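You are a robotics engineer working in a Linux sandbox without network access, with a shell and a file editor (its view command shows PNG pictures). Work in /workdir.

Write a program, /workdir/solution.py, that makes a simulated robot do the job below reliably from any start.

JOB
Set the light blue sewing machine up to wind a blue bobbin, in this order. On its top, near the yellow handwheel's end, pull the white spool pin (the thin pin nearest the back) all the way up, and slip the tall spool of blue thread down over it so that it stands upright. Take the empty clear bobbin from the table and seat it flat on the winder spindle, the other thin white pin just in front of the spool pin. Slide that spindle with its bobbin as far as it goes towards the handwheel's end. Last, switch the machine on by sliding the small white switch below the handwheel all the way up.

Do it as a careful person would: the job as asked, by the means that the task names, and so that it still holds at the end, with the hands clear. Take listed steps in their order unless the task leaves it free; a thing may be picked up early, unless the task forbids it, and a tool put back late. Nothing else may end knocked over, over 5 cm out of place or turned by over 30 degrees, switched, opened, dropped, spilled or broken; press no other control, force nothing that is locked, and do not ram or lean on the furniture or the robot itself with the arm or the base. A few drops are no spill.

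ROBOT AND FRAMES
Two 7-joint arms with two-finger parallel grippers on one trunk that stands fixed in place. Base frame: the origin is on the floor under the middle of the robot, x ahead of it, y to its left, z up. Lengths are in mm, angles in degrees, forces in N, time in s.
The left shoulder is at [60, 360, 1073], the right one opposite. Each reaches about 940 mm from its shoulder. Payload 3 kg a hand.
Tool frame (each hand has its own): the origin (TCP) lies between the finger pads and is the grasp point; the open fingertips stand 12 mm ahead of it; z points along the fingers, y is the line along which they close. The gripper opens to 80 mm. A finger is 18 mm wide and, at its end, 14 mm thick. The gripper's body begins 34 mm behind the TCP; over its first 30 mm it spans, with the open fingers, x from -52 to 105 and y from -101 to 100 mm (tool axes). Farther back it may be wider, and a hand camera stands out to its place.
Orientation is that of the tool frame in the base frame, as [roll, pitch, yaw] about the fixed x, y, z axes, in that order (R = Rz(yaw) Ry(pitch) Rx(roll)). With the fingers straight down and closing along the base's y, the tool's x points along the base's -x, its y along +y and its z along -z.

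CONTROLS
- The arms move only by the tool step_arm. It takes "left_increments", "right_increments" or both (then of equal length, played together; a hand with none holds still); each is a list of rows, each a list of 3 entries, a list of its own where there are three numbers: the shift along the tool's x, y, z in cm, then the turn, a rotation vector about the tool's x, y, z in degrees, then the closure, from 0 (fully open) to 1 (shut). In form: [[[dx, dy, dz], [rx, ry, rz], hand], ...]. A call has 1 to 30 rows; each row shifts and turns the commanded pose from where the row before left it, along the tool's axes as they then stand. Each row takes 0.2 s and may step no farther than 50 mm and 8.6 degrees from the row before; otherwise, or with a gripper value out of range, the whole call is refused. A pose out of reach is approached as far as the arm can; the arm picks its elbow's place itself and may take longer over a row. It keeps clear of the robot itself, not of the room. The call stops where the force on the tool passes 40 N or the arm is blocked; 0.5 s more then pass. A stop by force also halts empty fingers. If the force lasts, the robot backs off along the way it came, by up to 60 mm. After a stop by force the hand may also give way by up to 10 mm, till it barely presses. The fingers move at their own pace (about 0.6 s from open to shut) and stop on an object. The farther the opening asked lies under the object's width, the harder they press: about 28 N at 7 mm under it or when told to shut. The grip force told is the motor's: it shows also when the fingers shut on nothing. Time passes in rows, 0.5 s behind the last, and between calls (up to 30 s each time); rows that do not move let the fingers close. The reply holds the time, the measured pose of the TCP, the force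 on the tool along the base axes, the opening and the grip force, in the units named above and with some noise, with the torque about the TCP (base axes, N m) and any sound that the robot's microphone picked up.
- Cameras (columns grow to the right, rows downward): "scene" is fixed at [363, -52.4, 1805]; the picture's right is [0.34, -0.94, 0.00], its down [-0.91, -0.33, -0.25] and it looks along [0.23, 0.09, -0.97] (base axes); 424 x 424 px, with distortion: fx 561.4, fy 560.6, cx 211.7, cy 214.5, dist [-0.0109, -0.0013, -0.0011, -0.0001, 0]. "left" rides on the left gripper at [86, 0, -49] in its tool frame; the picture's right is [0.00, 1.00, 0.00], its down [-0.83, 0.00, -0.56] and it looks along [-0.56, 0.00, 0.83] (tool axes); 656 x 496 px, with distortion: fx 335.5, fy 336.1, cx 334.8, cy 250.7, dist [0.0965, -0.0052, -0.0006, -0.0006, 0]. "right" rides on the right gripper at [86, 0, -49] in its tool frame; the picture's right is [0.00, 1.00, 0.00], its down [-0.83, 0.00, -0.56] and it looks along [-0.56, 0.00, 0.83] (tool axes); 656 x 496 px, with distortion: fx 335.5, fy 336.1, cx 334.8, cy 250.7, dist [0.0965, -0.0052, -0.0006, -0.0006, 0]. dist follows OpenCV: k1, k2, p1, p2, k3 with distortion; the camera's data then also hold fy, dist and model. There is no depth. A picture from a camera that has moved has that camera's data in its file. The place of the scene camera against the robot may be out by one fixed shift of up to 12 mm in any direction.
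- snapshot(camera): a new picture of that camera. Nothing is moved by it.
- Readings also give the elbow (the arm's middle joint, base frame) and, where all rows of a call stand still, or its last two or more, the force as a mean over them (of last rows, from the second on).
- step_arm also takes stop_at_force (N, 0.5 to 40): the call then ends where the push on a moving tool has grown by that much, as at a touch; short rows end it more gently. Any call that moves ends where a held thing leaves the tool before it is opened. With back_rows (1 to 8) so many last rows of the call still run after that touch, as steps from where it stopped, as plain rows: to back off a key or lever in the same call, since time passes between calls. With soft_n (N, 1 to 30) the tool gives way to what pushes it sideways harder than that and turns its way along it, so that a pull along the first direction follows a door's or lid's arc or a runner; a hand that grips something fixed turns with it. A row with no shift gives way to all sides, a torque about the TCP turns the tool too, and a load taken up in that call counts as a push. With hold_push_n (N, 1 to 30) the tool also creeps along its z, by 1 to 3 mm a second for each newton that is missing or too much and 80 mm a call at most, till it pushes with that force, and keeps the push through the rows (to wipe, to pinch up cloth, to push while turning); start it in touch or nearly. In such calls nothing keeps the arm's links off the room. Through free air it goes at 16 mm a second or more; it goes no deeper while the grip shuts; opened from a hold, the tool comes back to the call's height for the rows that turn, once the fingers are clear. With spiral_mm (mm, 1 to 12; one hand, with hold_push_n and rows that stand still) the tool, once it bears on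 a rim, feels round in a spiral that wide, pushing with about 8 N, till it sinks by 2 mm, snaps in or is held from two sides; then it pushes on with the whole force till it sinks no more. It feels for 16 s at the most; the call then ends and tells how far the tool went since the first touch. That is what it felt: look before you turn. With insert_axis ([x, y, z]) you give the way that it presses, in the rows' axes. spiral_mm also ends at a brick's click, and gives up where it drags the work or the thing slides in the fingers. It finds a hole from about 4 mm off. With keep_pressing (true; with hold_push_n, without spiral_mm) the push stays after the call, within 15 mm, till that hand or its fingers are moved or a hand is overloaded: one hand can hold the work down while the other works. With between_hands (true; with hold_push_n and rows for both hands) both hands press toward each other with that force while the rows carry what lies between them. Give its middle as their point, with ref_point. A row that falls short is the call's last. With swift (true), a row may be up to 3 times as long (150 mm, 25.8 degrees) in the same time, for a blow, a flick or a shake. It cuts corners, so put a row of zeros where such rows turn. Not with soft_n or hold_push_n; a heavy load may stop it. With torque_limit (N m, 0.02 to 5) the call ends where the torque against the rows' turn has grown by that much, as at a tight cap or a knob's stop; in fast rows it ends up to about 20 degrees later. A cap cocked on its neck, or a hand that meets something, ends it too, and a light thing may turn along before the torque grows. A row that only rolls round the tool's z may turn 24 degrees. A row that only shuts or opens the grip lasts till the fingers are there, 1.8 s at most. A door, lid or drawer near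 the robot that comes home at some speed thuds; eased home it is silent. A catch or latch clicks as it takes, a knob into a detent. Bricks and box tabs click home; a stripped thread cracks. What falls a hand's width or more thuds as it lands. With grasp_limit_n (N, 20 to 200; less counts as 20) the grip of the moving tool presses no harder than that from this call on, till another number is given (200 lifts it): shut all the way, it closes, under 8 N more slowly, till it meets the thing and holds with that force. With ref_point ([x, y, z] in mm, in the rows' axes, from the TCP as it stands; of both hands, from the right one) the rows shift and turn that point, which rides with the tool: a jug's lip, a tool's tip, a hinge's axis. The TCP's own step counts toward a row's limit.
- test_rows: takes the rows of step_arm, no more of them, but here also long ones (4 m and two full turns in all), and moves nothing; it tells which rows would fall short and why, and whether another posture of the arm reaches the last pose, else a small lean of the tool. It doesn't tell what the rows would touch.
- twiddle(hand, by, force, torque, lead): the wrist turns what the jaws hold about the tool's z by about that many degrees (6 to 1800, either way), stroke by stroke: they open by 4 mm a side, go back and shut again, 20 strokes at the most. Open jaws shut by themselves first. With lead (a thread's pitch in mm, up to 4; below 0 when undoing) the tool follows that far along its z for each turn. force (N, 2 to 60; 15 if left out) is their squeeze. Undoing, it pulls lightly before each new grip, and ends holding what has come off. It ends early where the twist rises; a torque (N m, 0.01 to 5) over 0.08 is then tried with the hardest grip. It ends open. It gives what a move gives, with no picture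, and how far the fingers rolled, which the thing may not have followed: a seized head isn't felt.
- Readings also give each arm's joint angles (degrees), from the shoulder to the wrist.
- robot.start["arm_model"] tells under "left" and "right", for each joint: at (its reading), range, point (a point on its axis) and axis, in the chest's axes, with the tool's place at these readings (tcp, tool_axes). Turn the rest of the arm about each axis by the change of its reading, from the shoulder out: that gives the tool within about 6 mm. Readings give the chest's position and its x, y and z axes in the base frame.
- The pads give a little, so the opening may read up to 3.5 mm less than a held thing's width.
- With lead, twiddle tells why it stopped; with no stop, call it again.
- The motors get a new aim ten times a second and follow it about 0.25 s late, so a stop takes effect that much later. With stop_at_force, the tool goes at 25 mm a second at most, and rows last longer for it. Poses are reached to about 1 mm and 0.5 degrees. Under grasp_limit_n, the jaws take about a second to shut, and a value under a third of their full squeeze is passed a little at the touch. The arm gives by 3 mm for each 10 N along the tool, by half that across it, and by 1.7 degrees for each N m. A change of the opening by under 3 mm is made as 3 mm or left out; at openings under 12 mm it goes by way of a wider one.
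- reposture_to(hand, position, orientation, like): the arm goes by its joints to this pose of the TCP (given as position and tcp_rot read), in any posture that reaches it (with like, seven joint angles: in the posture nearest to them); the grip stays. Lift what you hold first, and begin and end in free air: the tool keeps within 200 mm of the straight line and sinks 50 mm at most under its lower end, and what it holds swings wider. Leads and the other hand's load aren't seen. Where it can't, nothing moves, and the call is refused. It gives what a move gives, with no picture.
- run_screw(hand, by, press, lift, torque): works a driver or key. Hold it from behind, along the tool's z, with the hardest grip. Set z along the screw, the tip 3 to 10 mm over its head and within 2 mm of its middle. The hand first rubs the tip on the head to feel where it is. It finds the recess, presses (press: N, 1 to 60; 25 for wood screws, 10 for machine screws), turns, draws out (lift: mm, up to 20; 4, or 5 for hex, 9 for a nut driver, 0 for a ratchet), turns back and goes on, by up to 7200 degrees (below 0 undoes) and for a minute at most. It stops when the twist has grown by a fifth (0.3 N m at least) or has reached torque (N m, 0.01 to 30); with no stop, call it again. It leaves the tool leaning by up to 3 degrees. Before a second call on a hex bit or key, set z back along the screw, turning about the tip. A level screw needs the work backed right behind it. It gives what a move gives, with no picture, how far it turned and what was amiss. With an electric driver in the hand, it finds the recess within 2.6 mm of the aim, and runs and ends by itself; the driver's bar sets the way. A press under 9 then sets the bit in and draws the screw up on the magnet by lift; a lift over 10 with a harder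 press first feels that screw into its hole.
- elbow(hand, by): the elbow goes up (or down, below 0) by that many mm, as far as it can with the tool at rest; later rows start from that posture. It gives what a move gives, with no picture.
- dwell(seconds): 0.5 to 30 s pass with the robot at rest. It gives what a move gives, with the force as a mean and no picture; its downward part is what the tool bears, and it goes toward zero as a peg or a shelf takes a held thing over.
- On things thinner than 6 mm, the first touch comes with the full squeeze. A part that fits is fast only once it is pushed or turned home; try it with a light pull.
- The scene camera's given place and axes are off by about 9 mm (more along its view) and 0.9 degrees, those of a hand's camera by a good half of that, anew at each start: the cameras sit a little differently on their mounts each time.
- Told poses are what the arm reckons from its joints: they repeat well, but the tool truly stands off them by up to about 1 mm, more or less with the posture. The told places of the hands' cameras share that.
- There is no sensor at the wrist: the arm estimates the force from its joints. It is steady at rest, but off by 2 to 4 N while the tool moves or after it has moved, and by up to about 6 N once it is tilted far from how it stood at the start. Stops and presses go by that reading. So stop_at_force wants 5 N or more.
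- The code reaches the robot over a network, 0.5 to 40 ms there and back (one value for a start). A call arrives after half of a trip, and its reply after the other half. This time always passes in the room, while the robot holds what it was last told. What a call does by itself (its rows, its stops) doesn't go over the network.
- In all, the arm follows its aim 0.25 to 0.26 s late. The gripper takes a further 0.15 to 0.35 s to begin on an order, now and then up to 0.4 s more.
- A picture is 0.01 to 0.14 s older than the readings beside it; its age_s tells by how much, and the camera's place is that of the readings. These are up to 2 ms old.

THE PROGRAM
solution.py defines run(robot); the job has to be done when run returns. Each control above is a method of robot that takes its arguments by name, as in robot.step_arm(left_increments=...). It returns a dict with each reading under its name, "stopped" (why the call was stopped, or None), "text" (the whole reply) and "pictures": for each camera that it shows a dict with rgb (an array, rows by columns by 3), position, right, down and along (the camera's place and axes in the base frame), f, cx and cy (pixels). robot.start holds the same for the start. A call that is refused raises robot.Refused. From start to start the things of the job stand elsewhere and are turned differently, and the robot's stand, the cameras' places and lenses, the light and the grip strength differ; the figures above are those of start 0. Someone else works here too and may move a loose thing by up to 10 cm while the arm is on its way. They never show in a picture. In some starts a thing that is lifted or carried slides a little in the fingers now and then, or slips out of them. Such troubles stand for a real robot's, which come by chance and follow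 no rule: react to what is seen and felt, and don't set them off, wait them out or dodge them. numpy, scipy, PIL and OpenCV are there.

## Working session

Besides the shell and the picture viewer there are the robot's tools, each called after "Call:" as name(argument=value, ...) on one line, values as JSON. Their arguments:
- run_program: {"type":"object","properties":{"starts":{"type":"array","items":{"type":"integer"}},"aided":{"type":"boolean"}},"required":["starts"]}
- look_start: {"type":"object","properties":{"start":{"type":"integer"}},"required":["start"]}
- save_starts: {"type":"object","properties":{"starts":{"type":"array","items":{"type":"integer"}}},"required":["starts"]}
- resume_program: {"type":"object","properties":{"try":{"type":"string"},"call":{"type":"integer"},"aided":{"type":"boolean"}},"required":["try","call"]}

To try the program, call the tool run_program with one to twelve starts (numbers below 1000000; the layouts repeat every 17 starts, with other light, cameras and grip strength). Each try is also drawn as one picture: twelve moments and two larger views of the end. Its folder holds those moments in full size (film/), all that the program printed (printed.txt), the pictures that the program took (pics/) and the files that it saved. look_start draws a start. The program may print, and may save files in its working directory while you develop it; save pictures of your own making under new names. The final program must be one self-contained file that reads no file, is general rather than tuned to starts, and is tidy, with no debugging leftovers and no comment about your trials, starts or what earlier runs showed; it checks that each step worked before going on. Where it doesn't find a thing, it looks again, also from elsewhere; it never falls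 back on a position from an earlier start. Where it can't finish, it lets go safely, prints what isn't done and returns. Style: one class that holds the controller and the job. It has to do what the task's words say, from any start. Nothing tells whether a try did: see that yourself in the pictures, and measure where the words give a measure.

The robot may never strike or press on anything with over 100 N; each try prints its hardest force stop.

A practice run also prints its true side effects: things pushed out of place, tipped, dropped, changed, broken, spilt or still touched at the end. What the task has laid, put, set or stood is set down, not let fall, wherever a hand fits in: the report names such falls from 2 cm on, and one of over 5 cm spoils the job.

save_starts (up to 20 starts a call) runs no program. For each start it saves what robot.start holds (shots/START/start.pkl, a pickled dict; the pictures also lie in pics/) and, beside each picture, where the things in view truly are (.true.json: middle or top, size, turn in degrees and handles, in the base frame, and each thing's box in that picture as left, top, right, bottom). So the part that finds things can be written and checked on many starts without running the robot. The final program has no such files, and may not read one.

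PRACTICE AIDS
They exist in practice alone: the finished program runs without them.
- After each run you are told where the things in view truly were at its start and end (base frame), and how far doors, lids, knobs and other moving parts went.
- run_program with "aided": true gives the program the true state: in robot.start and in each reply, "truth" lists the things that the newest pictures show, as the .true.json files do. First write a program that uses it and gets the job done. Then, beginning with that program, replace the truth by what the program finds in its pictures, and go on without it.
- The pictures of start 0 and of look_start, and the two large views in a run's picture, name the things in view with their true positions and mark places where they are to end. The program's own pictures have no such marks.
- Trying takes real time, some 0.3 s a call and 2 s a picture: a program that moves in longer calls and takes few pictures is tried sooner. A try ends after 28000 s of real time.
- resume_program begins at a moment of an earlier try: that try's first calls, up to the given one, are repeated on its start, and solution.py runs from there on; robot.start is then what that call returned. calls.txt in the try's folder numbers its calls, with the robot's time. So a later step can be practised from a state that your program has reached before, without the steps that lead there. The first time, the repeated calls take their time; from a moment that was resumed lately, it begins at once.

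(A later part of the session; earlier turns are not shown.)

```bash
cd /workdir; cat dev/p2_job.py
```

```text
def blue_patch(view):
    """The middle pixel of the largest light blue patch, or None."""
    pixels = view.rgb.reshape(-1, 3)
    grey = np.median(pixels[pixels.sum(1) > np.median(pixels.sum(1))], 0)
    red, green, blue = np.moveaxis(view.rgb / grey, 2, 0)
    mask = ((blue > 1.2 * red) & (green > 1.08 * red) & (blue > 0.75)).astype(np.uint8)
    mask = cv2.morphologyEx(mask, cv2.MORPH_CLOSE, np.ones((5, 5), np.uint8))
    _, _, stats, middles = cv2.connectedComponentsWithStats(mask)
    areas = stats[1:, cv2.CC_STAT_AREA]
    return middles[1 + np.argmax(areas)] if areas.size and areas.max() > 1000 else None


def has_edges(view, pixels):
    """Whether there is a sharper edge near each pixel than the table's own grain shows."""
    smooth = np.log(cv2.GaussianBlur(view.rgb, (0, 0), 1.0) + 20)
    gx, gy = (cv2.Sobel(smooth, cv2.CV_32F, *order, scale=1 / 8) for order in ((1, 0), (0, 1)))
    strength = cv2.dilate(np.hypot(gx, gy).max(2), np.ones((5, 5), np.uint8))
    return sample(strength, pixels)[:, 0] > 0.045


# ---------------------------------------------------------------- loose things

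def is_lying(sighting):
    return abs(sighting.top[2]) < 0.5


def seen_axes(view, sighting):
    """The thing's axes, with z at the end and x at the side that face the camera."""
    sight = view.eye - sighting.centre
    end = np.copysign(1, sight @ sighting.top) * sighting.top
    across = np.cross(end, sight) / np.linalg.norm(np.cross(end, sight))
    return np.c_[np.cross(across, end), across, end]


def seen_parts(view, sighting):
    return placed(sighting.kind.parts, sighting.centre, seen_axes(view, sighting))


def shows_side(view, sighting):
    sight = view.eye - sighting.centre
    return abs(sight @ sighting.top) / np.linalg.norm(sight) < 0.93


def ring_colour(view, sighting, radius, height, spread):
    """The colour on an arc round the thing's axis that spreads from the side facing the camera."""
    angles = np.radians(np.linspace(-spread, spread, 15))
    arc = np.c_[radius * np.cos(angles), radius * np.sin(angles), np.full_like(angles, height)]
    return np.median(sample(view.rgb, project(view, sighting.centre + arc @ seen_axes(view, sighting).T)), 0)


def has_blue_thread(view, sighting):
    red, green, blue = ring_colour(view, sighting, 12, -10, 50) / np.median(view.rgb, (0, 1))
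    return blue > 1.4 * red and blue > 1.2 * green


def has_no_thread(view, sighting):
    around = ring_colour(view, sighting, 19, -BOBBIN_HEIGHT / 2, 180)
    return (ring_colour(view, sighting, 7.5, -2.8, 50) / around).min() > 0.7


def label_end(view, sighting):
    """The direction of the spool's end that bears the yellow label."""
    red, _, blue = ring_colour(view, sighting, 7.5, SPOOL_HEIGHT / 2, 180) / np.median(view.rgb, (0, 1))
    return seen_axes(view, sighting)[:, 2] * (1 if blue < 0.7 * red else -1)


def shows_pin_tip(view, sighting):
    """Whether the spool's dark hole is filled by the white tip of the raised pin."""
    tip, label = (ring_colour(view, sighting, radius, SPOOL_HEIGHT / 2, 180)[1] for radius in (0.8, 7.5))
    return tip > 0.85 * label


def locate(view, guess):
    """The thing as it is seen near the guess, on the same level."""
    parts = placed(seen_parts(view, guess), -guess.centre)
    _, shift = best_shift(view, placed(parts, guess.centre), guess.centre, 8)
    values, value = fit(view, lambda v: placed(parts, v[:3], turn(v[3] * UP)),
                        [*(guess.centre + shift), 0], [3, 3, 0.3, 10 if is_lying(guess) else 0.1])
    whole = in_picture(view, project(view, values[:3]), 20) and uncovered(
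        view, project(view, values[None, :3]), view.covers, 5)[0]
    return Sighting(guess.kind, values[:3], turn(values[3] * UP) @ guess.top, value if whole else 0.0)


def seek(view, kind, middle, top, most):
    """The likeliest sightings of a kind of thing that rests on the table round middle with its axis along top."""
    centre = middle + (kind.height / 2 if top[2] else kind.radius) * UP
    spots = candidates(view, lambda spot: seen_parts(view, Sighting(kind, spot, top)), centre, 210, most)
    return [locate(view, Sighting(kind, spot, top)) for spot in spots]


def grip_pose(sighting, grip):
    """The hand's pose on a thing; on a low one the fingertips are just over the table."""
    kind, tilt = sighting.kind, np.radians(grip.tilt)
    tips = FINGER_TIP * np.cos(tilt) + FINGER_HALF_WIDTH * abs(np.sin(tilt)) + 1
    height = tips - kind.radius if is_lying(sighting) else max(tips, kind.grip_height) - kind.height / 2
    return sighting.centre + height * UP - grip.back * level(grip.heading), tool_axes(grip.heading, grip.tilt)


def righting_grips(sighting):
    """The grips on a lying thing from which the hand's whole range of tilt stands it up."""
    width = 2 * sighting.kind.radius
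    ends = [sighting.top] if sighting.kind is SPOOL else [sighting.top, -sighting.top]
    return [Grip(bearing(side * end), tilt, 0, width) for end in ends for side, tilt in ((1, TILT_BACK), (-1, TILT_AHEAD))]


def any_grips(sighting):
    """The grips that at least serve to carry a thing elsewhere."""
    kind = sighting.kind
    if is_lying(sighting):
        spans = [(bearing(turn(angle * UP) @ sighting.top), kind.height if angle % 180 else 2 * kind.radius)
                 for angle in (0, 90, 180, 270)]
    else:
        spans = [(heading, 2 * kind.radius) for heading in range(-170, 71, 10)]
    return [Grip(heading, tilt, back, width)
            for (heading, width), tilt, back in product(spans, range(TILT_BACK, TILT_AHEAD + 1, 15), (0, 4, 8))]


# Each kind that is mounted has a post, a seat under it, and the hand's heading there.
SPOOL = SimpleNamespace(name="blue spool", parts=spool_parts(), radius=SPOOL_RADIUS, height=SPOOL_HEIGHT,
                        clear_score=0.47, is_wanted=has_blue_thread, grip_height=28.0, heading=-35.0,
                        tip=(PIN_TOP + PIN_TRAVEL) * UP, seat=np.zeros(3))
BOBBIN = SimpleNamespace(name="empty bobbin", parts=bobbin_parts(), radius=BOBBIN_RADIUS, height=BOBBIN_HEIGHT,
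                         clear_score=0.49, is_wanted=has_no_thread, grip_height=13.0, heading=-20.0,
                         tip=SPINDLE + SPINDLE_TOP * UP, seat=SPINDLE + SPINDLE_SEAT * UP)
WOUND_BOBBIN = SimpleNamespace(name="wound bobbin", parts=wound_bobbin_parts(), radius=BOBBIN_RADIUS,
                               height=BOBBIN_HEIGHT, clear_score=0.52)


# ---------------------------------------------------------------- the controller and the job

class BobbinWinding:
    """Drives both arms through the job. A step that goes wrong raises RuntimeError and is tried anew."""

    def __init__(self, robot):
        self.robot, self.state = robot, robot.start
        self.aims = {hand: self.pose(hand)[0] for hand in SHOULDERS}
        self.opening = dict.fromkeys(SHOULDERS, FULL_GAP)
        self.camera_errors = {hand: [] for hand in SHOULDERS}
        self.origin, self.yaw = None, 0.0
        self.lift = self.slide = 0.0
        self.spool_on = self.bobbin_on = False
        self.others, self.clutter = [], cKDTree(np.empty((0, 2)))
        self.load, self.last_held = None, {}

    # ---- arms

    def pose(self, hand):
        angles = self.state[hand + "_tcp_rot"]
        return (np.array(self.state[hand + "_position"], float),
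                Rotation.from_euler("xyz", angles, degrees=True).as_matrix())

    def gap(self, hand):
        return self.state[hand + "_finger_gap"]

    def check_load(self):
        if self.load:
            kind = self.load.kind
            self.last_held[kind.name] = self.pose("left")[0]
            if self.gap("left") < self.load.grip.width - 6:
                self.load = None
                raise RuntimeError(f"the {kind.name} slipped out")

    def drive(self, hand, position, axes, stride, **options):
        """Goes straight towards a pose in rows of at most stride; tells whether the arm was stopped."""
        start, start_axes = self.aims[hand], self.pose(hand)[1]
        shift, length = position - start, np.linalg.norm(position - start)
        twist = np.zeros(3) if axes is None else Rotation.from_matrix(start_axes.T @ axes).as_rotvec(degrees=True)
        count = int(np.ceil(max(length / stride, np.linalg.norm(twist) / 6, 1)))
        rows = [[(shift @ start_axes @ turn(twist * k / count) / count / 10).tolist(), (twist / count).tolist(),
                 1 - self.opening[hand] / FULL_GAP] for k in range(count)]
        for first in range(0, count, 30):
            self.state = self.robot.step_arm(**{hand + "_increments": rows[first:first + 30]}, **options)
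            if self.state["stopped"]:
                break

        # The arm lands with some scatter, so a short move corrects the aim only in part.
        reached = self.pose(hand)[0]
        if self.state["stopped"]:
            position = start + shift * ((reached - start) @ shift) / max(length ** 2, 1e-6)
        rough = length > 25 or np.linalg.norm(reached - position) > 4
        self.aims[hand] = position + (reached - position) * (1 if rough else 0.3)
        self.check_load()
        return bool(self.state["stopped"])

    def head_for(self, hand, position, axes=None, stride=35.0):
        """Goes through free air as near to a pose as the arm can."""
        if self.drive(hand, position, axes, stride):
            raise RuntimeError(f"the {hand} arm was stopped: {self.state['stopped']}")

    def move(self, hand, position, axes=None, stride=35.0):
        self.head_for(hand, position, axes, stride)
        if np.linalg.norm(self.pose(hand)[0] - position) > 12:
            raise RuntimeError(f"the {hand} arm can't reach its aim")

    def settle(self, hand, position, axes):
        """Moves, and makes up for what the arm falls short by."""
        for _ in range(3):
            self.move(hand, position, axes, 15.0)
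            if np.linalg.norm(self.pose(hand)[0] - position) < 0.5:
                break

    def feel(self, hand, position, force, stride=2.0, axes=None):
        """Goes slowly towards a position; tells whether it met something with that force."""
        return self.drive(hand, position, axes, stride, stop_at_force=force)

    def shift(self, hand, offset, stride=10.0):
        self.head_for(hand, self.aims[hand] + offset, None, stride)

    def rise(self, hand, height):
        if self.aims[hand][2] < height - 3:
            self.shift(hand, (height - self.aims[hand][2]) * UP, 25.0)

    def open_to(self, hand, opening):
        self.opening[hand] = opening
        self.shift(hand, np.zeros(3))

    def park(self, hand):
        """Takes the hand up, then back in front of its shoulder."""
        if self.origin is not None:
            self.rise(hand, self.origin[2] + 110)
        self.opening[hand] = FULL_GAP
        self.move(hand, SHOULDERS[hand] + PARKED, tool_axes(0))

    def reaches(self, hand, position, axes):
        """Whether the arm takes this pose with ease."""
        wrist = position - WRIST_BEHIND * axes[:, 2] - SHOULDERS[hand]
        stretch = np.hypot(wrist @ axes[:, 2], np.linalg.norm(np.cross(wrist, axes[:, 2])) - WRIST_ASIDE)
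        return stretch < EASY_STRETCH and -171 < bearing(-axes[:, 0]) < min(bearing(wrist) + 105, 71)

    def least_tilt(self, hand, position, heading):
        """How far the fingers must lean towards the heading to reach the position."""
        return next((tilt for tilt in range(40) if self.reaches(hand, position, tool_axes(heading, tilt))), 40)

    # ---- cameras

    def snap(self, hand):
        """A picture from the hand's camera at rest, with the camera's place in the tool frame."""
        self.state = self.robot.dwell(seconds=0.5)
        self.check_load()
        view = make_view(self.robot.snapshot(camera=hand)["pictures"][hand])
        position, axes = self.pose(hand)
        view.eye, view.axes = (view.eye - position) @ axes, axes.T @ view.axes
        return view

    def calibrate(self, hand):
        """Finds the camera's error from the open fingers, seen against three backgrounds."""
        views = []
        for heading in (-30, 30, 0):
            self.move(hand, SHOULDERS[hand] + PARKED, tool_axes(heading))
            views.append(self.snap(hand))
        merged = SimpleNamespace(**vars(views[0]))
        merged.fields = {ink: np.mean([direction_field(view, ink) for view in views], 0) for ink in (DARK, ANY)}
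        fingers, along = finger_parts(self.gap(hand)), merged.axes[:, 2]
        tries = [(*best_shift(merged, placed(fingers, depth), depth, 18, along), depth)
                 for depth in np.outer(np.arange(-27, 28, 1.5), along)]
        _, shift, depth = max(tries, key=lambda item: item[0])
        for view in views:
            self.note_camera_error(hand, view, depth + shift)
        if not self.camera_errors[hand]:
            raise RuntimeError(f"the {hand} camera doesn't show its fingers")

    def note_camera_error(self, hand, view, guess):
        fingers = finger_parts(self.gap(hand))
        error, value = fit(view, lambda v: placed(fingers, v[:3], turn(v[3:])),
                           [*guess, 0, 0, 0], [3, 3, 3, 0.3, 0.3, 0.5])
        if value > 0.6:
            self.camera_errors[hand].append(error)

    def look(self, hand):
        """A view from the hand's camera in the base frame, with the camera's place corrected."""
        view = self.snap(hand)
        position, axes = self.pose(hand)
        if self.gap(hand) > FULL_GAP - 2:
            self.note_camera_error(hand, view, np.median(self.camera_errors[hand], 0)[:3])
        error = np.median(self.camera_errors[hand], 0)
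        undo = axes @ turn(error[3:]).T
        view.eye, view.axes = position + undo @ (view.eye - error[:3]), undo @ view.axes
        view.covers = [cover_of(view, position + cover @ axes.T) for cover in finger_covers(self.gap(hand))]
        return view

    # ---- the machine

    def on_machine(self, point):
        return self.origin + turn(self.yaw * UP) @ point

    def top_parts(self, view, values, slide):
        """The machine's top for the values of its origin and its turn, the nearest post first."""
        origin, axes = values[:3], turn(values[3:])
        spool = [Part(lathe(0, (SPOOL_RADIUS + 1, 0), (SPOOL_RADIUS + 1, SPOOL_HEIGHT)))]
        posts = [(STOPPER, stopper_parts()),
                 (SPINDLE, loaded_spindle_parts(slide) if self.bobbin_on else spindle_parts(slide)),
                 (np.zeros(3), spool if self.spool_on else pin_parts(self.lift))]
        posts.sort(key=lambda post: np.linalg.norm(view.eye - self.on_machine(post[0])))
        return placed([part for _, parts in posts for part in parts], origin, axes)

    def measure_machine(self, view, within=6.0):
        """Corrects the machine's place from a view; tells whether it was seen near the old one."""
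        guess = np.array([*self.origin, 0, 0, self.yaw])
        tries = [(*best_shift(view, self.top_parts(view, guess, slide), self.on_machine(SPINDLE), within), slide)
< truncated lines 303-551 >
...est))
            return total

        start = self.pose("left")[0]
        spot, heading = min(product(square(self.on_table(-10, 320), 100, 20), range(-160, 61, 20)), key=cost)
        self.shift("left", 50 * UP, 25)
        self.cross(spot + (depth + 75) * UP, heading, tilt)
        self.feel("left", spot + (depth + 6) * UP, 8, 5)
        self.feel("left", spot + (depth - 6) * UP, 6, 1.5)
        self.let_go()

    def let_go(self):
        self.load = None
        self.open_to("left", self.gap("left") + 10)
        self.shift("left", 55 * UP, 8)

    def fetch(self, kind):
        """Finds the thing and lifts it, held so that the hand can bring it upright over its post.

        One that lies on its side or in a tight place is first set down anew.
        """
        over_post = self.on_machine(kind.tip) + (kind.grip_height + 20) * UP
        least = self.least_tilt("left", over_post, self.yaw + kind.heading)
        mounting = [Grip(heading, least + more, 0, 2 * kind.radius)
                    for heading, more in product(range(-170, 71, 5), (0, 5, 10))]
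        for bonus in (40, 100, 200, 400, 800):
            for sighting in self.sightings(kind):
                self.others = [other for other in self.others if np.linalg.norm(other.centre - sighting.centre) > 15]
                sighting = self.look_closely(sighting) if is_lying(sighting) else sighting
                if sighting:
                    good_grips = righting_grips(sighting) if is_lying(sighting) else mounting
                    grip = self.choose_grip(sighting, good_grips, bonus)
                    if grip and self.grasp(sighting, grip):
                        break
            else:
                raise RuntimeError(f"the {kind.name} wasn't found within reach")
            if grip not in good_grips:
                self.put_down(grip.tilt)
            elif is_lying(sighting):
                self.put_down(TILT_BACK + TILT_AHEAD - grip.tilt)
            else:
                self.measure_load(self.look("left"))
                return
        raise RuntimeError(f"the {kind.name} can't be taken upright")

    # ---- bringing a thing onto its post

    def load_foot(self):
        """The middle of the held thing's lower end, in the tool frame."""
        return self.load.centre - self.load.top * self.load.kind.height / 2

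    def load_place(self):
        position, axes = self.pose("left")
        return position + axes @ self.load_foot()

    def measure_load(self, view):
        """Corrects how the held thing lies in the hand, where it may have slid down."""
        (position, axes), load, covers = self.pose("left"), self.load, view.covers
        held = Sighting(load.kind, position + axes @ load.centre, axes @ load.top)
        parts = placed(seen_parts(view, held), -held.centre)
        view.covers = covers if load.kind is SPOOL else []
        tries = [(*best_shift(view, placed(parts, centre), centre, 1), centre)
                 for centre in held.centre - np.outer(np.arange(-1, 0.65 * load.kind.height), UP)]
        _, shift, guess = max(tries, key=lambda item: item[0])
        centre, value = fit(view, lambda centre: placed(parts, centre), guess + shift, [0.5, 0.5, 1], (4, 3, 2, 1.5))
        if value < 0.33:
            raise RuntimeError(f"the {load.kind.name} isn't seen in the hand")
        view.covers = covers + [cover_of(view, centre + np.vstack([part.points for part in parts]))]
        load.centre = (centre - position) @ axes

    def upright_pose(self, foot):
        """The pose of the hand that holds its load upright with the lower end at foot."""
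        axes = tool_axes(self.yaw + self.load.kind.heading, self.load.grip.tilt)
        axes = turn(np.degrees(np.cross(axes @ self.load.top, UP))) @ axes
        return foot - axes @ self.load_foot(), axes

    def lower(self, foot, force, stride):
        position, axes = self.upright_pose(foot)
        self.feel("left", position, force, stride, axes)

    def line_up(self):
        """Brings the load's hole over the tip of its post, both seen in the same pictures."""
        kind = self.load.kind
        position, _ = self.upright_pose(self.on_machine(kind.tip) + 35 * UP)
        self.cross(position, self.yaw + kind.heading, self.load.grip.tilt)
        for _ in range(5):
            view = self.look("left")
            self.measure_load(view)
            if not self.measure_machine(view):
                raise RuntimeError("the machine's top isn't seen where it was")
            aim = self.on_machine(kind.tip) + 5 * UP
            miss = self.load_place() - aim
            if np.linalg.norm(miss[:2]) < 1.5 and miss[2] < 1.5:
                break
            self.lower(aim, 8, 4)

    def enter_spindle(self):
        """Taps the bobbin on the spindle's tip, each time where the hole is likeliest, till it goes on."""
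        tip = self.on_machine(BOBBIN.tip)
        offsets = box(np.linspace(-2, 2, 41), np.linspace(-1.2, 1.2, 25), [0])
        chances = np.exp(-0.5 * np.sum((offsets[:, :2] / [0.6, 0.35]) ** 2, 1))
        spots = tip + offsets @ turn((self.yaw + BOBBIN.heading) * UP).T
        for _ in range(8):
            spot = spots[np.argmax(chances)]
            self.move("left", *self.upright_pose(spot + 2.5 * UP))
            self.lower(spot - 4 * UP, 8, 0.8)
            foot = self.load_place()
            if foot[2] < tip[2] - 2.5:
                return
            self.load.centre -= max(0, foot[2] - tip[2]) * UP @ self.pose("left")[1]
            chances *= 1 - 0.85 * np.exp(-(np.linalg.norm((spots - foot)[:, :2], axis=1) / 0.5) ** 4)
        raise RuntimeError("the bobbin doesn't go onto the spindle")

    def seat_load(self, over, heights, force, stride):
        """Lowers the load along the upright through a point, and lets go once it is on its seat."""
        kind = self.load.kind
        seat, play = self.on_machine(kind.seat)[2], 1 + kind.height / 11
        for height in heights:
            self.lower(np.append(over[:2], seat + height), force, stride)
            if self.load_place()[2] > seat + max(height, 0) + play:
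                self.measure_load(self.look("left"))
                break
        if self.load_place()[2] > seat + play:
            raise RuntimeError(f"the {kind.name} doesn't go down onto its seat")
        self.let_go()

    def check_pin(self):
        """Sees whether the spool is on its pin, and how far that is up."""
        self.hover("left", [0, 0, 110], -20)
        view, seat = self.look("left"), self.on_machine(SPOOL_HEIGHT / 2 * UP)
        spool = locate(view, Sighting(SPOOL, seat))
        self.spool_on = spool.score > 0.45 and np.linalg.norm(spool.centre - seat) < 3.5
        self.measure_machine(view)
        if self.spool_on:
            self.lift = PIN_TRAVEL if shows_pin_tip(view, Sighting(SPOOL, self.on_machine(SPOOL_HEIGHT / 2 * UP))) else 0.0
        else:
            self.lift, _ = self.read_travel(view, pin_parts, PIN_TRAVEL)

    def check_spindle(self):
        """Sees whether the bobbin is on the spindle."""
        self.hover("left", SPINDLE + [0, 15, 75], -10)
        view = self.look("left")
        _, value = self.read_travel(view, lambda raised: loaded_spindle_parts(self.slide, raised), SPINDLE_TOP - 5)
        self.bobbin_on = value > 0.45

    # ---- the steps of the job

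    def read_lift(self):
        self.hover("right", [10, 10, 80], 0)
        self.lift, _ = self.read_travel(self.view_of_machine("right"), pin_parts, PIN_TRAVEL)

    def raise_pin(self):
        if self.origin is None:
            self.find_machine()
        self.read_lift()
        self.opening["right"] = 20.0
        axes = tool_axes(self.yaw - 15)
        self.move("right", self.on_machine([0, 0, 75]), axes)
        self.settle("right", self.on_machine((self.lift + 32) * UP), axes)
        self.view_of_machine("right")
        self.feel("right", self.on_machine((self.lift + 14.5) * UP), 8, 3, axes)
        self.open_to("right", 0.0)
        if not 2.5 < self.gap("right") < 6.5:
            raise RuntimeError("the fingers didn't close on the spool pin")
        top = self.pose("right")[0] + (PIN_TRAVEL - self.lift) * UP
        if self.lift < PIN_TRAVEL - 4:
            self.feel("right", top - 3 * UP, 12, 3)
        self.feel("right", top + 3 * UP, 6, 0.5)
        self.open_to("right", 20.0)
        self.shift("right", 25 * UP)
        self.lift = PIN_TRAVEL
        self.read_lift()
        if self.lift < PIN_TRAVEL - 1:
            raise RuntimeError("the spool pin isn't all the way up")
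        self.park("right")

    def mount_spool(self):
        if SPOOL.name in self.last_held:
            self.check_pin()
        if not self.spool_on:
            if self.lift < PIN_TRAVEL - 1:
                self.park("left")
                self.raise_pin()
            self.fetch(SPOOL)
            self.line_up()
            self.seat_load(self.origin, (46, 38, 26, 14, 3, -2), 6, 1.5)
            self.check_pin()
        if not self.spool_on:
            raise RuntimeError("the spool doesn't stand on the pin")
        if self.lift < PIN_TRAVEL - 2:
            heading = self.yaw + SPOOL.heading
            grip = Grip(heading, self.least_tilt("left", self.on_machine(60 * UP), heading), 0, 2 * SPOOL_RADIUS)
            self.grasp(Sighting(SPOOL, self.on_machine(SPOOL_HEIGHT / 2 * UP)), grip)
            raise RuntimeError("the spool pushed the pin down")

    def mount_bobbin(self):
        if BOBBIN.name in self.last_held:
            self.check_spindle()
        if not self.bobbin_on:
            self.fetch(BOBBIN)
            self.line_up()
            self.enter_spindle()
            self.seat_load(self.load_place(), (7, -2), 8, 1)
            self.check_spindle()
        if not self.bobbin_on:
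            raise RuntimeError("the bobbin isn't on the spindle")
        self.park("left")

    def slide_winder(self):
        self.hover("right", SPINDLE + [10, 10, 80], 0)
        self.view_of_machine("right")
        self.opening["right"] = 9.0
        axes = tool_axes(self.yaw - 49)
        self.move("right", self.on_machine(SPINDLE + 75 * UP), axes)
        self.settle("right", self.on_machine(SPINDLE + [-self.slide, 0, 50]), axes)
        self.view_of_machine("right")
        touch = self.on_machine(SPINDLE + [-self.slide, 0, SPINDLE_SEAT + BOBBIN_HEIGHT + FINGER_TIP])
        self.feel("right", touch + 6 * UP, 8, 3, axes)
        self.feel("right", touch - 4 * UP, 6, 1)
        if abs(self.pose("right")[0][2] - touch[2]) > 2.5:
            raise RuntimeError("the fingers don't find the bobbin on its seat")
        self.shift("right", 0.9 * UP)
        self.open_to("right", 0.0)
        if not 2.5 < self.gap("right") < 6.5:
            raise RuntimeError("the fingers didn't close on the spindle")
        self.feel("right", self.pose("right")[0] - turn(self.yaw * UP) @ [WINDER_TRAVEL + 3, 0, 0], 7, 0.5)
        self.open_to("right", 14.0)
        self.shift("right", 45 * UP, 8)
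        self.hover("right", SPINDLE + [0, 20, 75], 0)
        travel, _ = self.read_travel(self.view_of_machine("right"), loaded_spindle_parts, WINDER_TRAVEL)
        if travel < WINDER_TRAVEL - 0.6:
            raise RuntimeError("the spindle isn't all the way over")

    def read_switch(self):
        view = self.look("right")
        axes = turn(self.yaw * UP)

        def model(values):
            return placed(switch_parts(values[3]), values[:3], axes)

        tries = [(*best_shift(view, model([*self.origin, travel]), self.on_machine(SWITCH), 6, axes[:, 0]), travel)
                 for travel in np.linspace(0, SWITCH_TRAVEL, 11)]
        _, shift, travel = max(tries, key=lambda item: item[0])
        values, value = fit(view, model, [*(self.origin + shift), travel], [0.5, 2, 2, 1])
        if value < 0.5:
            raise RuntimeError("the switch isn't seen")
        self.origin = values[:3]
        return values[3]

    def switch_on(self):
        """Pushes the knob up with the edge of one fingertip, which keeps the hand beside the handwheel."""
        axes = tool_axes(self.yaw, 55)
        self.opening["right"] = 40.0
        edge = axes @ [-FINGER_HALF_WIDTH, -self.opening["right"] / 2 - 5, FINGER_TIP]
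        under = SWITCH + [-2.3, 0, -11]
        self.rise("right", self.origin[2] + 75)
        self.move("right", self.on_machine([-170, 80, 80]), tool_axes(self.yaw, 30))
        self.move("right", self.on_machine([-125, 82, -120]), axes)
        self.read_switch()
        self.settle("right", self.on_machine(under - [15, 0, 0]) - edge, axes)
        self.read_switch()
        self.feel("right", self.on_machine(under) - edge, 6, 2, axes)
        self.feel("right", self.aims["right"] + (SWITCH_TRAVEL + 10) * UP, 8, 1)
        self.shift("right", -2 * UP)
        self.move("right", self.on_machine([-125, 82, -120]), axes, 10)
        travel = self.read_switch()
        self.move("right", self.on_machine([-170, 80, 80]), tool_axes(self.yaw, 30))
        if travel < SWITCH_TRAVEL - 0.7:
            raise RuntimeError("the switch isn't all the way up")
        self.park("right")

    # ---- the whole job

    def start_up(self):
        for hand in SHOULDERS:
            self.calibrate(hand)

    def withdraw(self):
        """Puts down what is carried, and takes both hands clear of the work."""
        if self.load:
            self.put_down(self.load.grip.tilt)
        for hand in SHOULDERS:
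            if self.opening[hand] == 0:
                self.open_to(hand, self.gap(hand) + 8)
            position, axes = self.pose(hand)
            if hand == "right" and self.origin is not None and position[2] < self.origin[2]:
                self.shift(hand, -70 * axes[:, 2])
            if np.linalg.norm(position - SHOULDERS[hand] - PARKED) > 20:
                self.park(hand)

    def attempt(self, step):
        """Tries a step till it works, each time from a clear start; tells whether it did."""
        for tries in range(6):
            try:
                if tries:
                    self.withdraw()
                step()
                return True
            except (RuntimeError, self.robot.Refused) as reason:
                print("Setback:", reason)
        return False

    def run(self):
        steps = [(self.start_up, "the cameras aren't checked"),
                 (self.raise_pin, "the spool pin isn't up"),
                 (self.mount_spool, "the spool isn't on its pin"),
                 (self.mount_bobbin, "the bobbin isn't on the spindle"),
                 (self.slide_winder, "the spindle isn't slid over"),
                 (self.switch_on, "the machine isn't switched on")]
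        for index, (step, _) in enumerate(steps):
            if not self.attempt(step):
                self.attempt(self.withdraw)
                print("Not done:", "; ".join(missing for _, missing in steps[index:]))
                return
        print("The machine is set up to wind the bobbin.")


def run(robot):
    BobbinWinding(robot).run()
```

```bash
cd /workdir; cat dev/p1_vision.py; cat dev/mk.sh; cat dev/sum.sh
```

```text
"""Sets a sewing machine up to wind a blue bobbin.

Every thing is found by laying a model of its outline over a hand camera's picture.
The right hand works the machine's controls, the left hand brings the spool and the bobbin.
Lengths are in mm, angles in degrees, forces in N.
"""
from collections import namedtuple
from itertools import product
from types import SimpleNamespace

import cv2
import numpy as np
from scipy.spatial import cKDTree
from scipy.spatial.transform import Rotation

UP = np.array([0.0, 0.0, 1.0])

# The machine's frame: origin at the spool pin's foot, x away from the handwheel, y to the front.
MACHINE_HEIGHT = 236.0
MACHINE_BOXES = np.array([[[-59, -26, -300], [214, 86, 46]], [[-85, -12, -300], [-59, 72, 0]]], float)
PIN_TOP, PIN_TRAVEL = 12.3, 32.0
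SPINDLE = np.array([-20.0, 23.0, 0.0])
SPINDLE_SEAT, SPINDLE_TOP, WINDER_TRAVEL = 3.7, 20.9, 6.0
STOPPER = np.array([-45.0, 16.1, 0.0])
SWITCH = np.array([-57.2, 57.3, -133.3])
SWITCH_TRAVEL = 10.0
SPOOL_RADIUS, SPOOL_HEIGHT = 13.0, 44.0
BOBBIN_RADIUS, BOBBIN_HEIGHT = 10.05, 11.6

# The arm and its hand.
SHOULDERS = {"left": np.array([60.0, 360.0, 1073.0]), "right": np.array([60.0, -360.0, 1073.0])}
PARKED = np.array([380.0, 0.0, 120.0])
CAMERA = np.array([86.0, 0.0, -49.0])
FINGER_TIP, FINGER_HALF_WIDTH, FULL_GAP = 12.0, 9.0, 80.0
WRIST_BEHIND, WRIST_ASIDE, EASY_STRETCH = 207.0, 88.0, 697.0
TILT_BACK, TILT_AHEAD = -45, 30  # Beyond these tilts the hand's body or its camera meets the table.
GRIP_PLAY = 12.0

# An ink is the mix of red, green and blue that rises across an outline, from inside to outside.
DARK = (0.33, 0.33, 0.33)
BRIGHT = (-0.33, -0.33, -0.33)
WHITE_ON_BLUE = (-1.0, 0.0, 1.0)
CLEAR = (-0.6, 0.0, -0.4)
THREAD = (0.6, 0.6, -0.4)
ANY = (0.0, 0.0, 0.0)
SURE_SCORE = 0.55

# A convex piece of a model. One with no ink isn't looked for; a solid one hides those listed later.
Part = namedtuple("Part", "points ink solid", defaults=(None, True))
Outline = namedtuple("Outline", "index first second share pixels normals")
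# A loose round thing as seen: top is the direction of its axis, UP where it stands.
Sighting = namedtuple("Sighting", "kind centre top score", defaults=(UP, 0.0))
# How the hand takes a thing: back is how far it stays behind the thing's middle, width what the fingers span.
Grip = namedtuple("Grip", "heading tilt back width")


# ---------------------------------------------------------------- geometry

def turn(rotation_vector):
    return cv2.Rodrigues(np.radians(np.asarray(rotation_vector, float)))[0]


def tool_axes(heading, tilt=0.0):
    """Fingers down and leaning towards the heading, with the camera behind them."""
    return turn(heading * UP) @ turn([0, 180 - tilt, 0])


def bearing(vector):
    return np.degrees(np.arctan2(vector[1], vector[0]))


def level(heading):
    return turn(heading * UP)[:, 0]


def lathe(foot, *profile):
    """Points of a body turned about the upright through foot, from (radius, height) pairs."""
    angles = np.linspace(0, 2 * np.pi, 40, endpoint=False)
    ring = np.c_[np.cos(angles), np.sin(angles), np.zeros_like(angles)]
    return np.vstack([foot + radius * ring + height * UP for radius, height in profile])


def box(xs, ys, zs):
    return np.array(list(product(xs, ys, zs)), float)


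def placed(parts, origin, axes=np.eye(3)):
    return [part._replace(points=part.points @ axes.T + origin) for part in parts]


# ---------------------------------------------------------------- models

def finger_parts(gap):
    """The side of the fingertips that faces the camera, in the tool frame."""
    parts = []
    for side in (-1, 1):
        inner, pad, seam, outer = side * (gap / 2 + np.array([-1.0, 2.6, 9.2, 13.8]))
        parts += [Part(box([8.6], [inner, pad], [-8, 12])),
                  Part(box([8.6], [inner, outer], [-9, -5.8])),
                  Part(box([8.6], [seam + side * 3.5, outer + side], [-9, 12])),
                  Part(box([8.6], [inner, seam], [-6.5, 9.85]), DARK, False),
                  Part(box([8.6], [seam, outer], [-6.5, 9.85]), ANY, False)]
    return parts


def finger_covers(gap):
    """What the fingers hide of the picture, in the tool frame."""
    covers = []
    for side in (-1, 1):
        covers.append(box([-9, 9], side * (gap / 2 + np.array([1.8, 14])), [-7, 10.3]))
        covers.append(np.vstack([box([-9, 9], side * (gap / 2 + np.array([9, 16])), [-6]),
                                 box([-11, 11], side * (gap / 2 + np.array([16, 27])), [-34])]))
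    return covers


def stopper_parts():
    return [Part(lathe(STOPPER, (6.3, 6.8), (7.47, 8), (7.47, 11.4), (6.3, 12.6)), WHITE_ON_BLUE),
            Part(lathe(STOPPER, (3.4, 0), (3.4, 6.8)))]


def spindle_parts(slide=0.0):
    foot = SPINDLE - [slide, 0, 0]
    return [Part(lathe(foot, (2.7, 3.4), (2.7, SPINDLE_TOP - 1), (1.7, SPINDLE_TOP)), WHITE_ON_BLUE),
            Part(lathe(foot, (5.97, 2.8), (5.97, 3.4)), WHITE_ON_BLUE)]


def pin_parts(lift=0.0):
    top = PIN_TOP + lift
    return [Part(lathe(0, (2.7, top - 7.7), (2.7, top - 1), (1.7, top)), WHITE_ON_BLUE),
            Part(lathe(0, (2.25, 0), (2.25, top - 7.7)), WHITE_ON_BLUE),
            Part(lathe(0, (5.87, 0.1)), DARK)]


def switch_parts(travel=0.0):
    knob = box([-6.4, 0], [-5, 5], [travel - 5, travel + 5])
    plate = box([0], [-8, 8], [-9.1, 18.9])
    return [Part(knob + SWITCH, BRIGHT), Part(plate + SWITCH, DARK)]


def spool_parts():
    """A spool about its middle, with the end that is seen at +z."""
    end, neck = SPOOL_HEIGHT / 2, SPOOL_HEIGHT / 2 - 2.6
    return [Part(lathe(0, (4, end)), DARK, False),
            Part(lathe(0, (12.95, neck), (12.95, end - 0.2)), ANY),
            Part(lathe(0, (12, -neck), (12, neck)), THREAD),
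            Part(lathe(0, (12.95, 0.2 - end), (12.95, -neck)), ANY)]


def bobbin_parts():
    """A bobbin about its middle: two flanges that can be seen through."""
    return [Part(lathe(0, (BOBBIN_RADIUS, side * 4.75), (BOBBIN_RADIUS, side * 5.3)), CLEAR, False)
            for side in (1, -1)]


def wound_bobbin_parts():
    upper, lower = (part._replace(ink=ANY, solid=True) for part in bobbin_parts())
    return [Part(lathe(0, (3, 5.5)), DARK, False), upper, Part(lathe(0, (8.4, -4.75), (8.4, 4.75)), DARK), lower]


def loaded_spindle_parts(slide=0.0, raised=0.0):
    """The spindle's tip, and the bobbin on it, raised by so much off its seat."""
    seat = SPINDLE + [-slide, 0, SPINDLE_SEAT]
    top = SPINDLE_TOP - SPINDLE_SEAT
    return ([Part(lathe(seat, (2.7, BOBBIN_HEIGHT + 1), (2.7, top - 1), (1.7, top)), ANY, False)]
            + placed(bobbin_parts(), seat + (BOBBIN_HEIGHT / 2 + raised) * UP))


def hand_points(gap):
    """The underside of the hand with its camera and wrist, in the tool frame."""
    across, middle = np.arange(-102, 103, 12), np.arange(-18, 19, 9)
    fingers = np.outer([-1, 1], gap / 2 + np.array([0, 7, 14])).ravel()
    return np.vstack([box([-9, 0, 9], fingers, [-6, FINGER_TIP]),
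                      box([-11, 11], [-gap / 2 - 24, gap / 2 + 24], [-22]),
                      box([-20, 0, 20], across, [-34]), box([-30, 30], across, [-70]),
                      box([-52, -38], middle, [-44]), box([-52], middle, [-74]),
                      box([76], middle, [-60]), box([97], middle, [-48]), box([110], middle, [-68]),
                      lathe(0, (55, -120), (60, -200))])


# ---------------------------------------------------------------- pictures

def make_view(picture):
    axes = np.array([picture["right"], picture["down"], picture["along"]], float).T
    left, _, right = np.linalg.svd(axes)
    lens = np.array([[picture["f"], 0, picture["cx"]],
                     [0, picture.get("fy", picture["f"]), picture["cy"]], [0, 0, 1]], float)
    return SimpleNamespace(eye=np.array(picture["position"], float), axes=left @ right, lens=lens,
                           dist=np.array(picture.get("dist", np.zeros(5)), float),
                           rgb=cv2.GaussianBlur(np.asarray(picture["rgb"], np.float32), (0, 0), 0.7),
                           fields={}, covers=[])


def project(view, points):
    local = (points - view.eye) @ view.axes
    x, y = (local[..., k] / np.maximum(local[..., 2], 1) for k in (0, 1))
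    k1, k2, p1, p2, k3 = view.dist
    r2 = np.minimum(x * x + y * y, 4)
    gain = 1 + r2 * (k1 + r2 * (k2 + r2 * k3))
    bent = np.stack([x * gain + 2 * p1 * x * y + p2 * (r2 + 2 * x * x),
                     y * gain + 2 * p2 * x * y + p1 * (r2 + 2 * y * y)], -1)
    return bent * np.diag(view.lens)[:2] + view.lens[:2, 2]


def onto_plane(view, pixel, point, normal=UP):
    """Where the ray through a pixel meets a plane."""
    flat = cv2.undistortPointsIter(np.array(pixel, float).reshape(1, 1, 2), view.lens, view.dist,
                                   None, None, (cv2.TERM_CRITERIA_COUNT, 20, 0))
    ray = view.axes @ np.append(flat.ravel(), 1)
    return view.eye + ray * ((point - view.eye) @ normal) / (ray @ normal)


def in_picture(view, pixels, margin=4):
    size = np.array(view.rgb.shape[1::-1])
    return np.all((pixels > margin) & (pixels < size - margin), -1)


def sample(image, pixels):
    grid = np.asarray(pixels, np.float32).reshape(-1, pixels.shape[-2], 2)
    values = cv2.remap(image, grid, None, cv2.INTER_CUBIC, borderMode=cv2.BORDER_REPLICATE)
    return values.reshape(*pixels.shape[:-1], -1)


def hull_of(pixels):
    """Corner indices and outward side normals of the convex hull."""
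    corners = cv2.convexHull(pixels.astype(np.float32), returnPoints=False)[:, 0]
    sides = pixels[np.roll(corners, -1)] - pixels[corners]
    lengths = np.maximum(np.linalg.norm(sides, axis=1), 1e-9)
    return corners, lengths, np.c_[sides[:, 1], -sides[:, 0]] / lengths[:, None]


def cover_of(view, points):
    """The sides of the convex patch that the points hide in the picture, as normals and offsets."""
    uv = project(view, points)
    corners, _, normals = hull_of(uv)
    return normals, (uv[corners] * normals).sum(1)


def uncovered(view, pixels, covers, margin):
    seen = in_picture(view, pixels)
    for normals, offsets in covers:
        seen &= (pixels @ normals.T - offsets).max(1) > margin
    return seen


def outlines(view, parts):
    """Points every two pixels along the visible outline of each inked part."""
    covers, found = list(view.covers), []
    for index, part in enumerate(parts):
        uv = project(view, part.points)
        corners, lengths, normals = hull_of(uv)
        if part.ink:
            ends = np.cumsum(lengths)
            steps = np.arange(1, ends[-1], max(2, ends[-1] / 300))
            side = np.searchsorted(ends, steps)
            share = (1 - (ends[side] - steps) / lengths[side])[:, None]
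            first, second = corners[side], np.roll(corners, -1)[side]
            pixels = uv[first] + share * (uv[second] - uv[first])
            seen = uncovered(view, pixels, covers, 1.5)
            if seen.any():
                found.append(Outline(index, *(a[seen] for a in (first, second, share, pixels, normals[side]))))
        if part.solid:
            covers.append((normals, (uv[corners] * normals).sum(1)))
    return found


def direction_field(view, ink):
    """Direction of the picture's edges, of length near 1 at any clear edge (doubled angles for ANY)."""
    if ink not in view.fields:
        smooth = cv2.GaussianBlur(view.rgb, (0, 0), 1.0)
        gx, gy = (cv2.Sobel(smooth, cv2.CV_32F, *order, scale=1 / 8) for order in ((1, 0), (0, 1)))
        if ink == ANY:
            field = np.dstack([(gx * gx - gy * gy).mean(2), (2 * gx * gy).mean(2)])
            field /= ((gx * gx + gy * gy).mean(2) + 6)[..., None]
        else:
            field = np.dstack([gx @ np.float32(ink), gy @ np.float32(ink)])
            field /= np.linalg.norm(field, axis=2, keepdims=True) + 1.5
        view.fields[ink] = field
    return view.fields[ink]


def agreement(view, parts, radius=0):
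    """How well the outline suits the picture (1 at best), for each shift of up to radius pixels."""
    size = 2 * radius + 1
    total, count = np.zeros((size, size), np.float32), 0
    for line in outlines(view, parts):
        ink, (nx, ny) = parts[line.index].ink, line.normals.T
        wanted = np.c_[nx * nx - ny * ny, 2 * nx * ny] if ink == ANY else line.normals
        spots = np.round(line.pixels).astype(int)
        low, high = spots.min(0), spots.max(0) + 1
        stencil = np.zeros((*(high - low)[::-1], 2), np.float32)
        np.add.at(stencil, tuple((spots - low).T[::-1]), wanted)
        window = cv2.warpAffine(direction_field(view, ink), np.c_[np.eye(2), radius - low],
                                (high - low + 2 * radius).tolist(), flags=cv2.INTER_NEAREST)
        total += cv2.matchTemplate(window, stencil, cv2.TM_CCORR)
        count += len(spots)
    return total / max(count, 25)


def score(view, parts):
    return float(agreement(view, parts)[0, 0])


def best_shift(view, parts, anchor, within, normal=UP):
    """Score and length of the shift along a plane that lays the parts best on the picture."""
    radius = int(np.ceil(within * view.lens[0, 0] / max((anchor - view.eye) @ view.axes[:, 2], 50)))
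    _, value, _, spot = cv2.minMaxLoc(agreement(view, parts, radius))
    return value, onto_plane(view, project(view, anchor) + spot - radius, anchor, normal) - anchor


def square(centre, extent, step):
    return centre + box(*[np.arange(-extent, extent + 1, step)] * 2, [0])


def candidates(view, parts_at, centre, extent, most, tile=30):
    """The likeliest spots for a model on the level square round centre, best first."""
    found, spots = [], square(centre, extent, tile)
    for spot in spots[in_picture(view, project(view, spots), 0)]:
        parts = parts_at(spot)
        value, shift = best_shift(view, parts, parts[0].points.mean(0), 0.65 * tile)
        found.append((value, spot + shift))
    places = []
    for _, spot in sorted(found, key=lambda item: -item[0]):
        if len(places) < most and all(np.linalg.norm(spot - other) > 8 for other in places):
            places.append(spot)
    return places


def edge_offsets(view, line, ink, reach):
    """Distance along each normal to the strongest edge within reach, and whether there is one."""
    steps = np.arange(-reach - 1, reach + 1.1, 0.5)
    rays = line.pixels[:, None] + line.normals[:, None] * steps[:, None]
    along = line.normals[:, None, ::-1] * [1, -1]
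    profile = sum(sample(view.rgb, rays + k * along) for k in (-1, 0, 1)) / 3
    slope = profile[:, 2:] - profile[:, :-2]
    slope = np.sqrt((slope ** 2).mean(2)) if ink == ANY else slope @ ink
    before, middle, after, steps = slope[:, :-2], slope[:, 1:-1], slope[:, 2:], steps[2:-2]
    peaks = np.where((middle >= before) & (middle > after), middle, 0)
    best = np.arange(len(peaks)), np.argmax(peaks * np.exp(-0.5 * (steps / reach) ** 2), 1)
    bend = np.minimum(before[best] - 2 * middle[best] + after[best], -1e-6)
    return steps[best[1]] + 0.25 * (before[best] - after[best]) / bend, peaks[best] > 2


def fit(view, model, guess, spread, reaches=(5, 3, 2, 1.5)):
    """The parameters near the guess that put the model's outline on the edges, and their score."""
    guess, spread = np.array(guess, float), np.array(spread, float)
    values = guess.copy()
    for reach in reaches:
        parts = model(values)
        lines = outlines(view, parts)
        if not lines:
            return guess, 0.0
        edges = [edge_offsets(view, line, parts[line.index].ink, reach) for line in lines]
        offsets, valid = (np.concatenate(column) for column in zip(*edges))

        def advance(trial):
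            moved, shifts = model(trial), []
            for line in lines:
                uv = project(view, moved[line.index].points)
                pixels = uv[line.first] + line.share * (uv[line.second] - uv[line.first])
                shifts.append(((pixels - line.pixels) * line.normals).sum(1))
            return np.concatenate(shifts)

        slopes = np.stack([advance(values + 0.01 * unit) / 0.01 for unit in np.eye(len(values))], 1)
        step = np.zeros_like(values)
        for width in (1.0, 0.5, 0.3, 0.3):
            weights = valid / (1 + ((offsets - slopes @ step) / (width * reach)) ** 2)
            step = np.linalg.solve(slopes.T @ (slopes * weights[:, None]) + np.diag(spread ** -2),
                                   slopes.T @ (weights * offsets) + (guess - values) / spread ** 2)
        values += step
    return values, score(view, model(values))
#!/bin/bash
cd /workdir
if [ "$1" = final ]; then cat dev/p1_vision.py dev/p2_job.py > solution.py; else cat dev/p1_vision.py dev/p2_job.py dev/p3_debug.py $1 > solution.py; fi
python3 -c "import ast;ast.parse(open('solution.py').read())" && wc -l solution.py
#!/bin/bash
# one-line-per-event summary of the runs with this number
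for r in /workdir/runs/$1_*; do echo "== $(basename $r)"; grep -E "Setback|Not done|EVENT.* (stopped|thud)|Traceback|Error|choose_grip|look_closely|grasp .*False|put_down|read_switch  |set up" $r/debug.txt | sed -E 's/ +/ /g; s/^ ?([0-9]+) [0-9.]+ /\1 /; s/read_switch/sw/; s/choose_grip//; s/\[grips\] //; s/Grip//; s/ -> None//; s/cpu [0-9.]+//; s/stopped in row .*//;' | grep -v "sw -> 0\|sw -> -0" | cut -c1-110 | tr '\n' '|' ; echo; done
```

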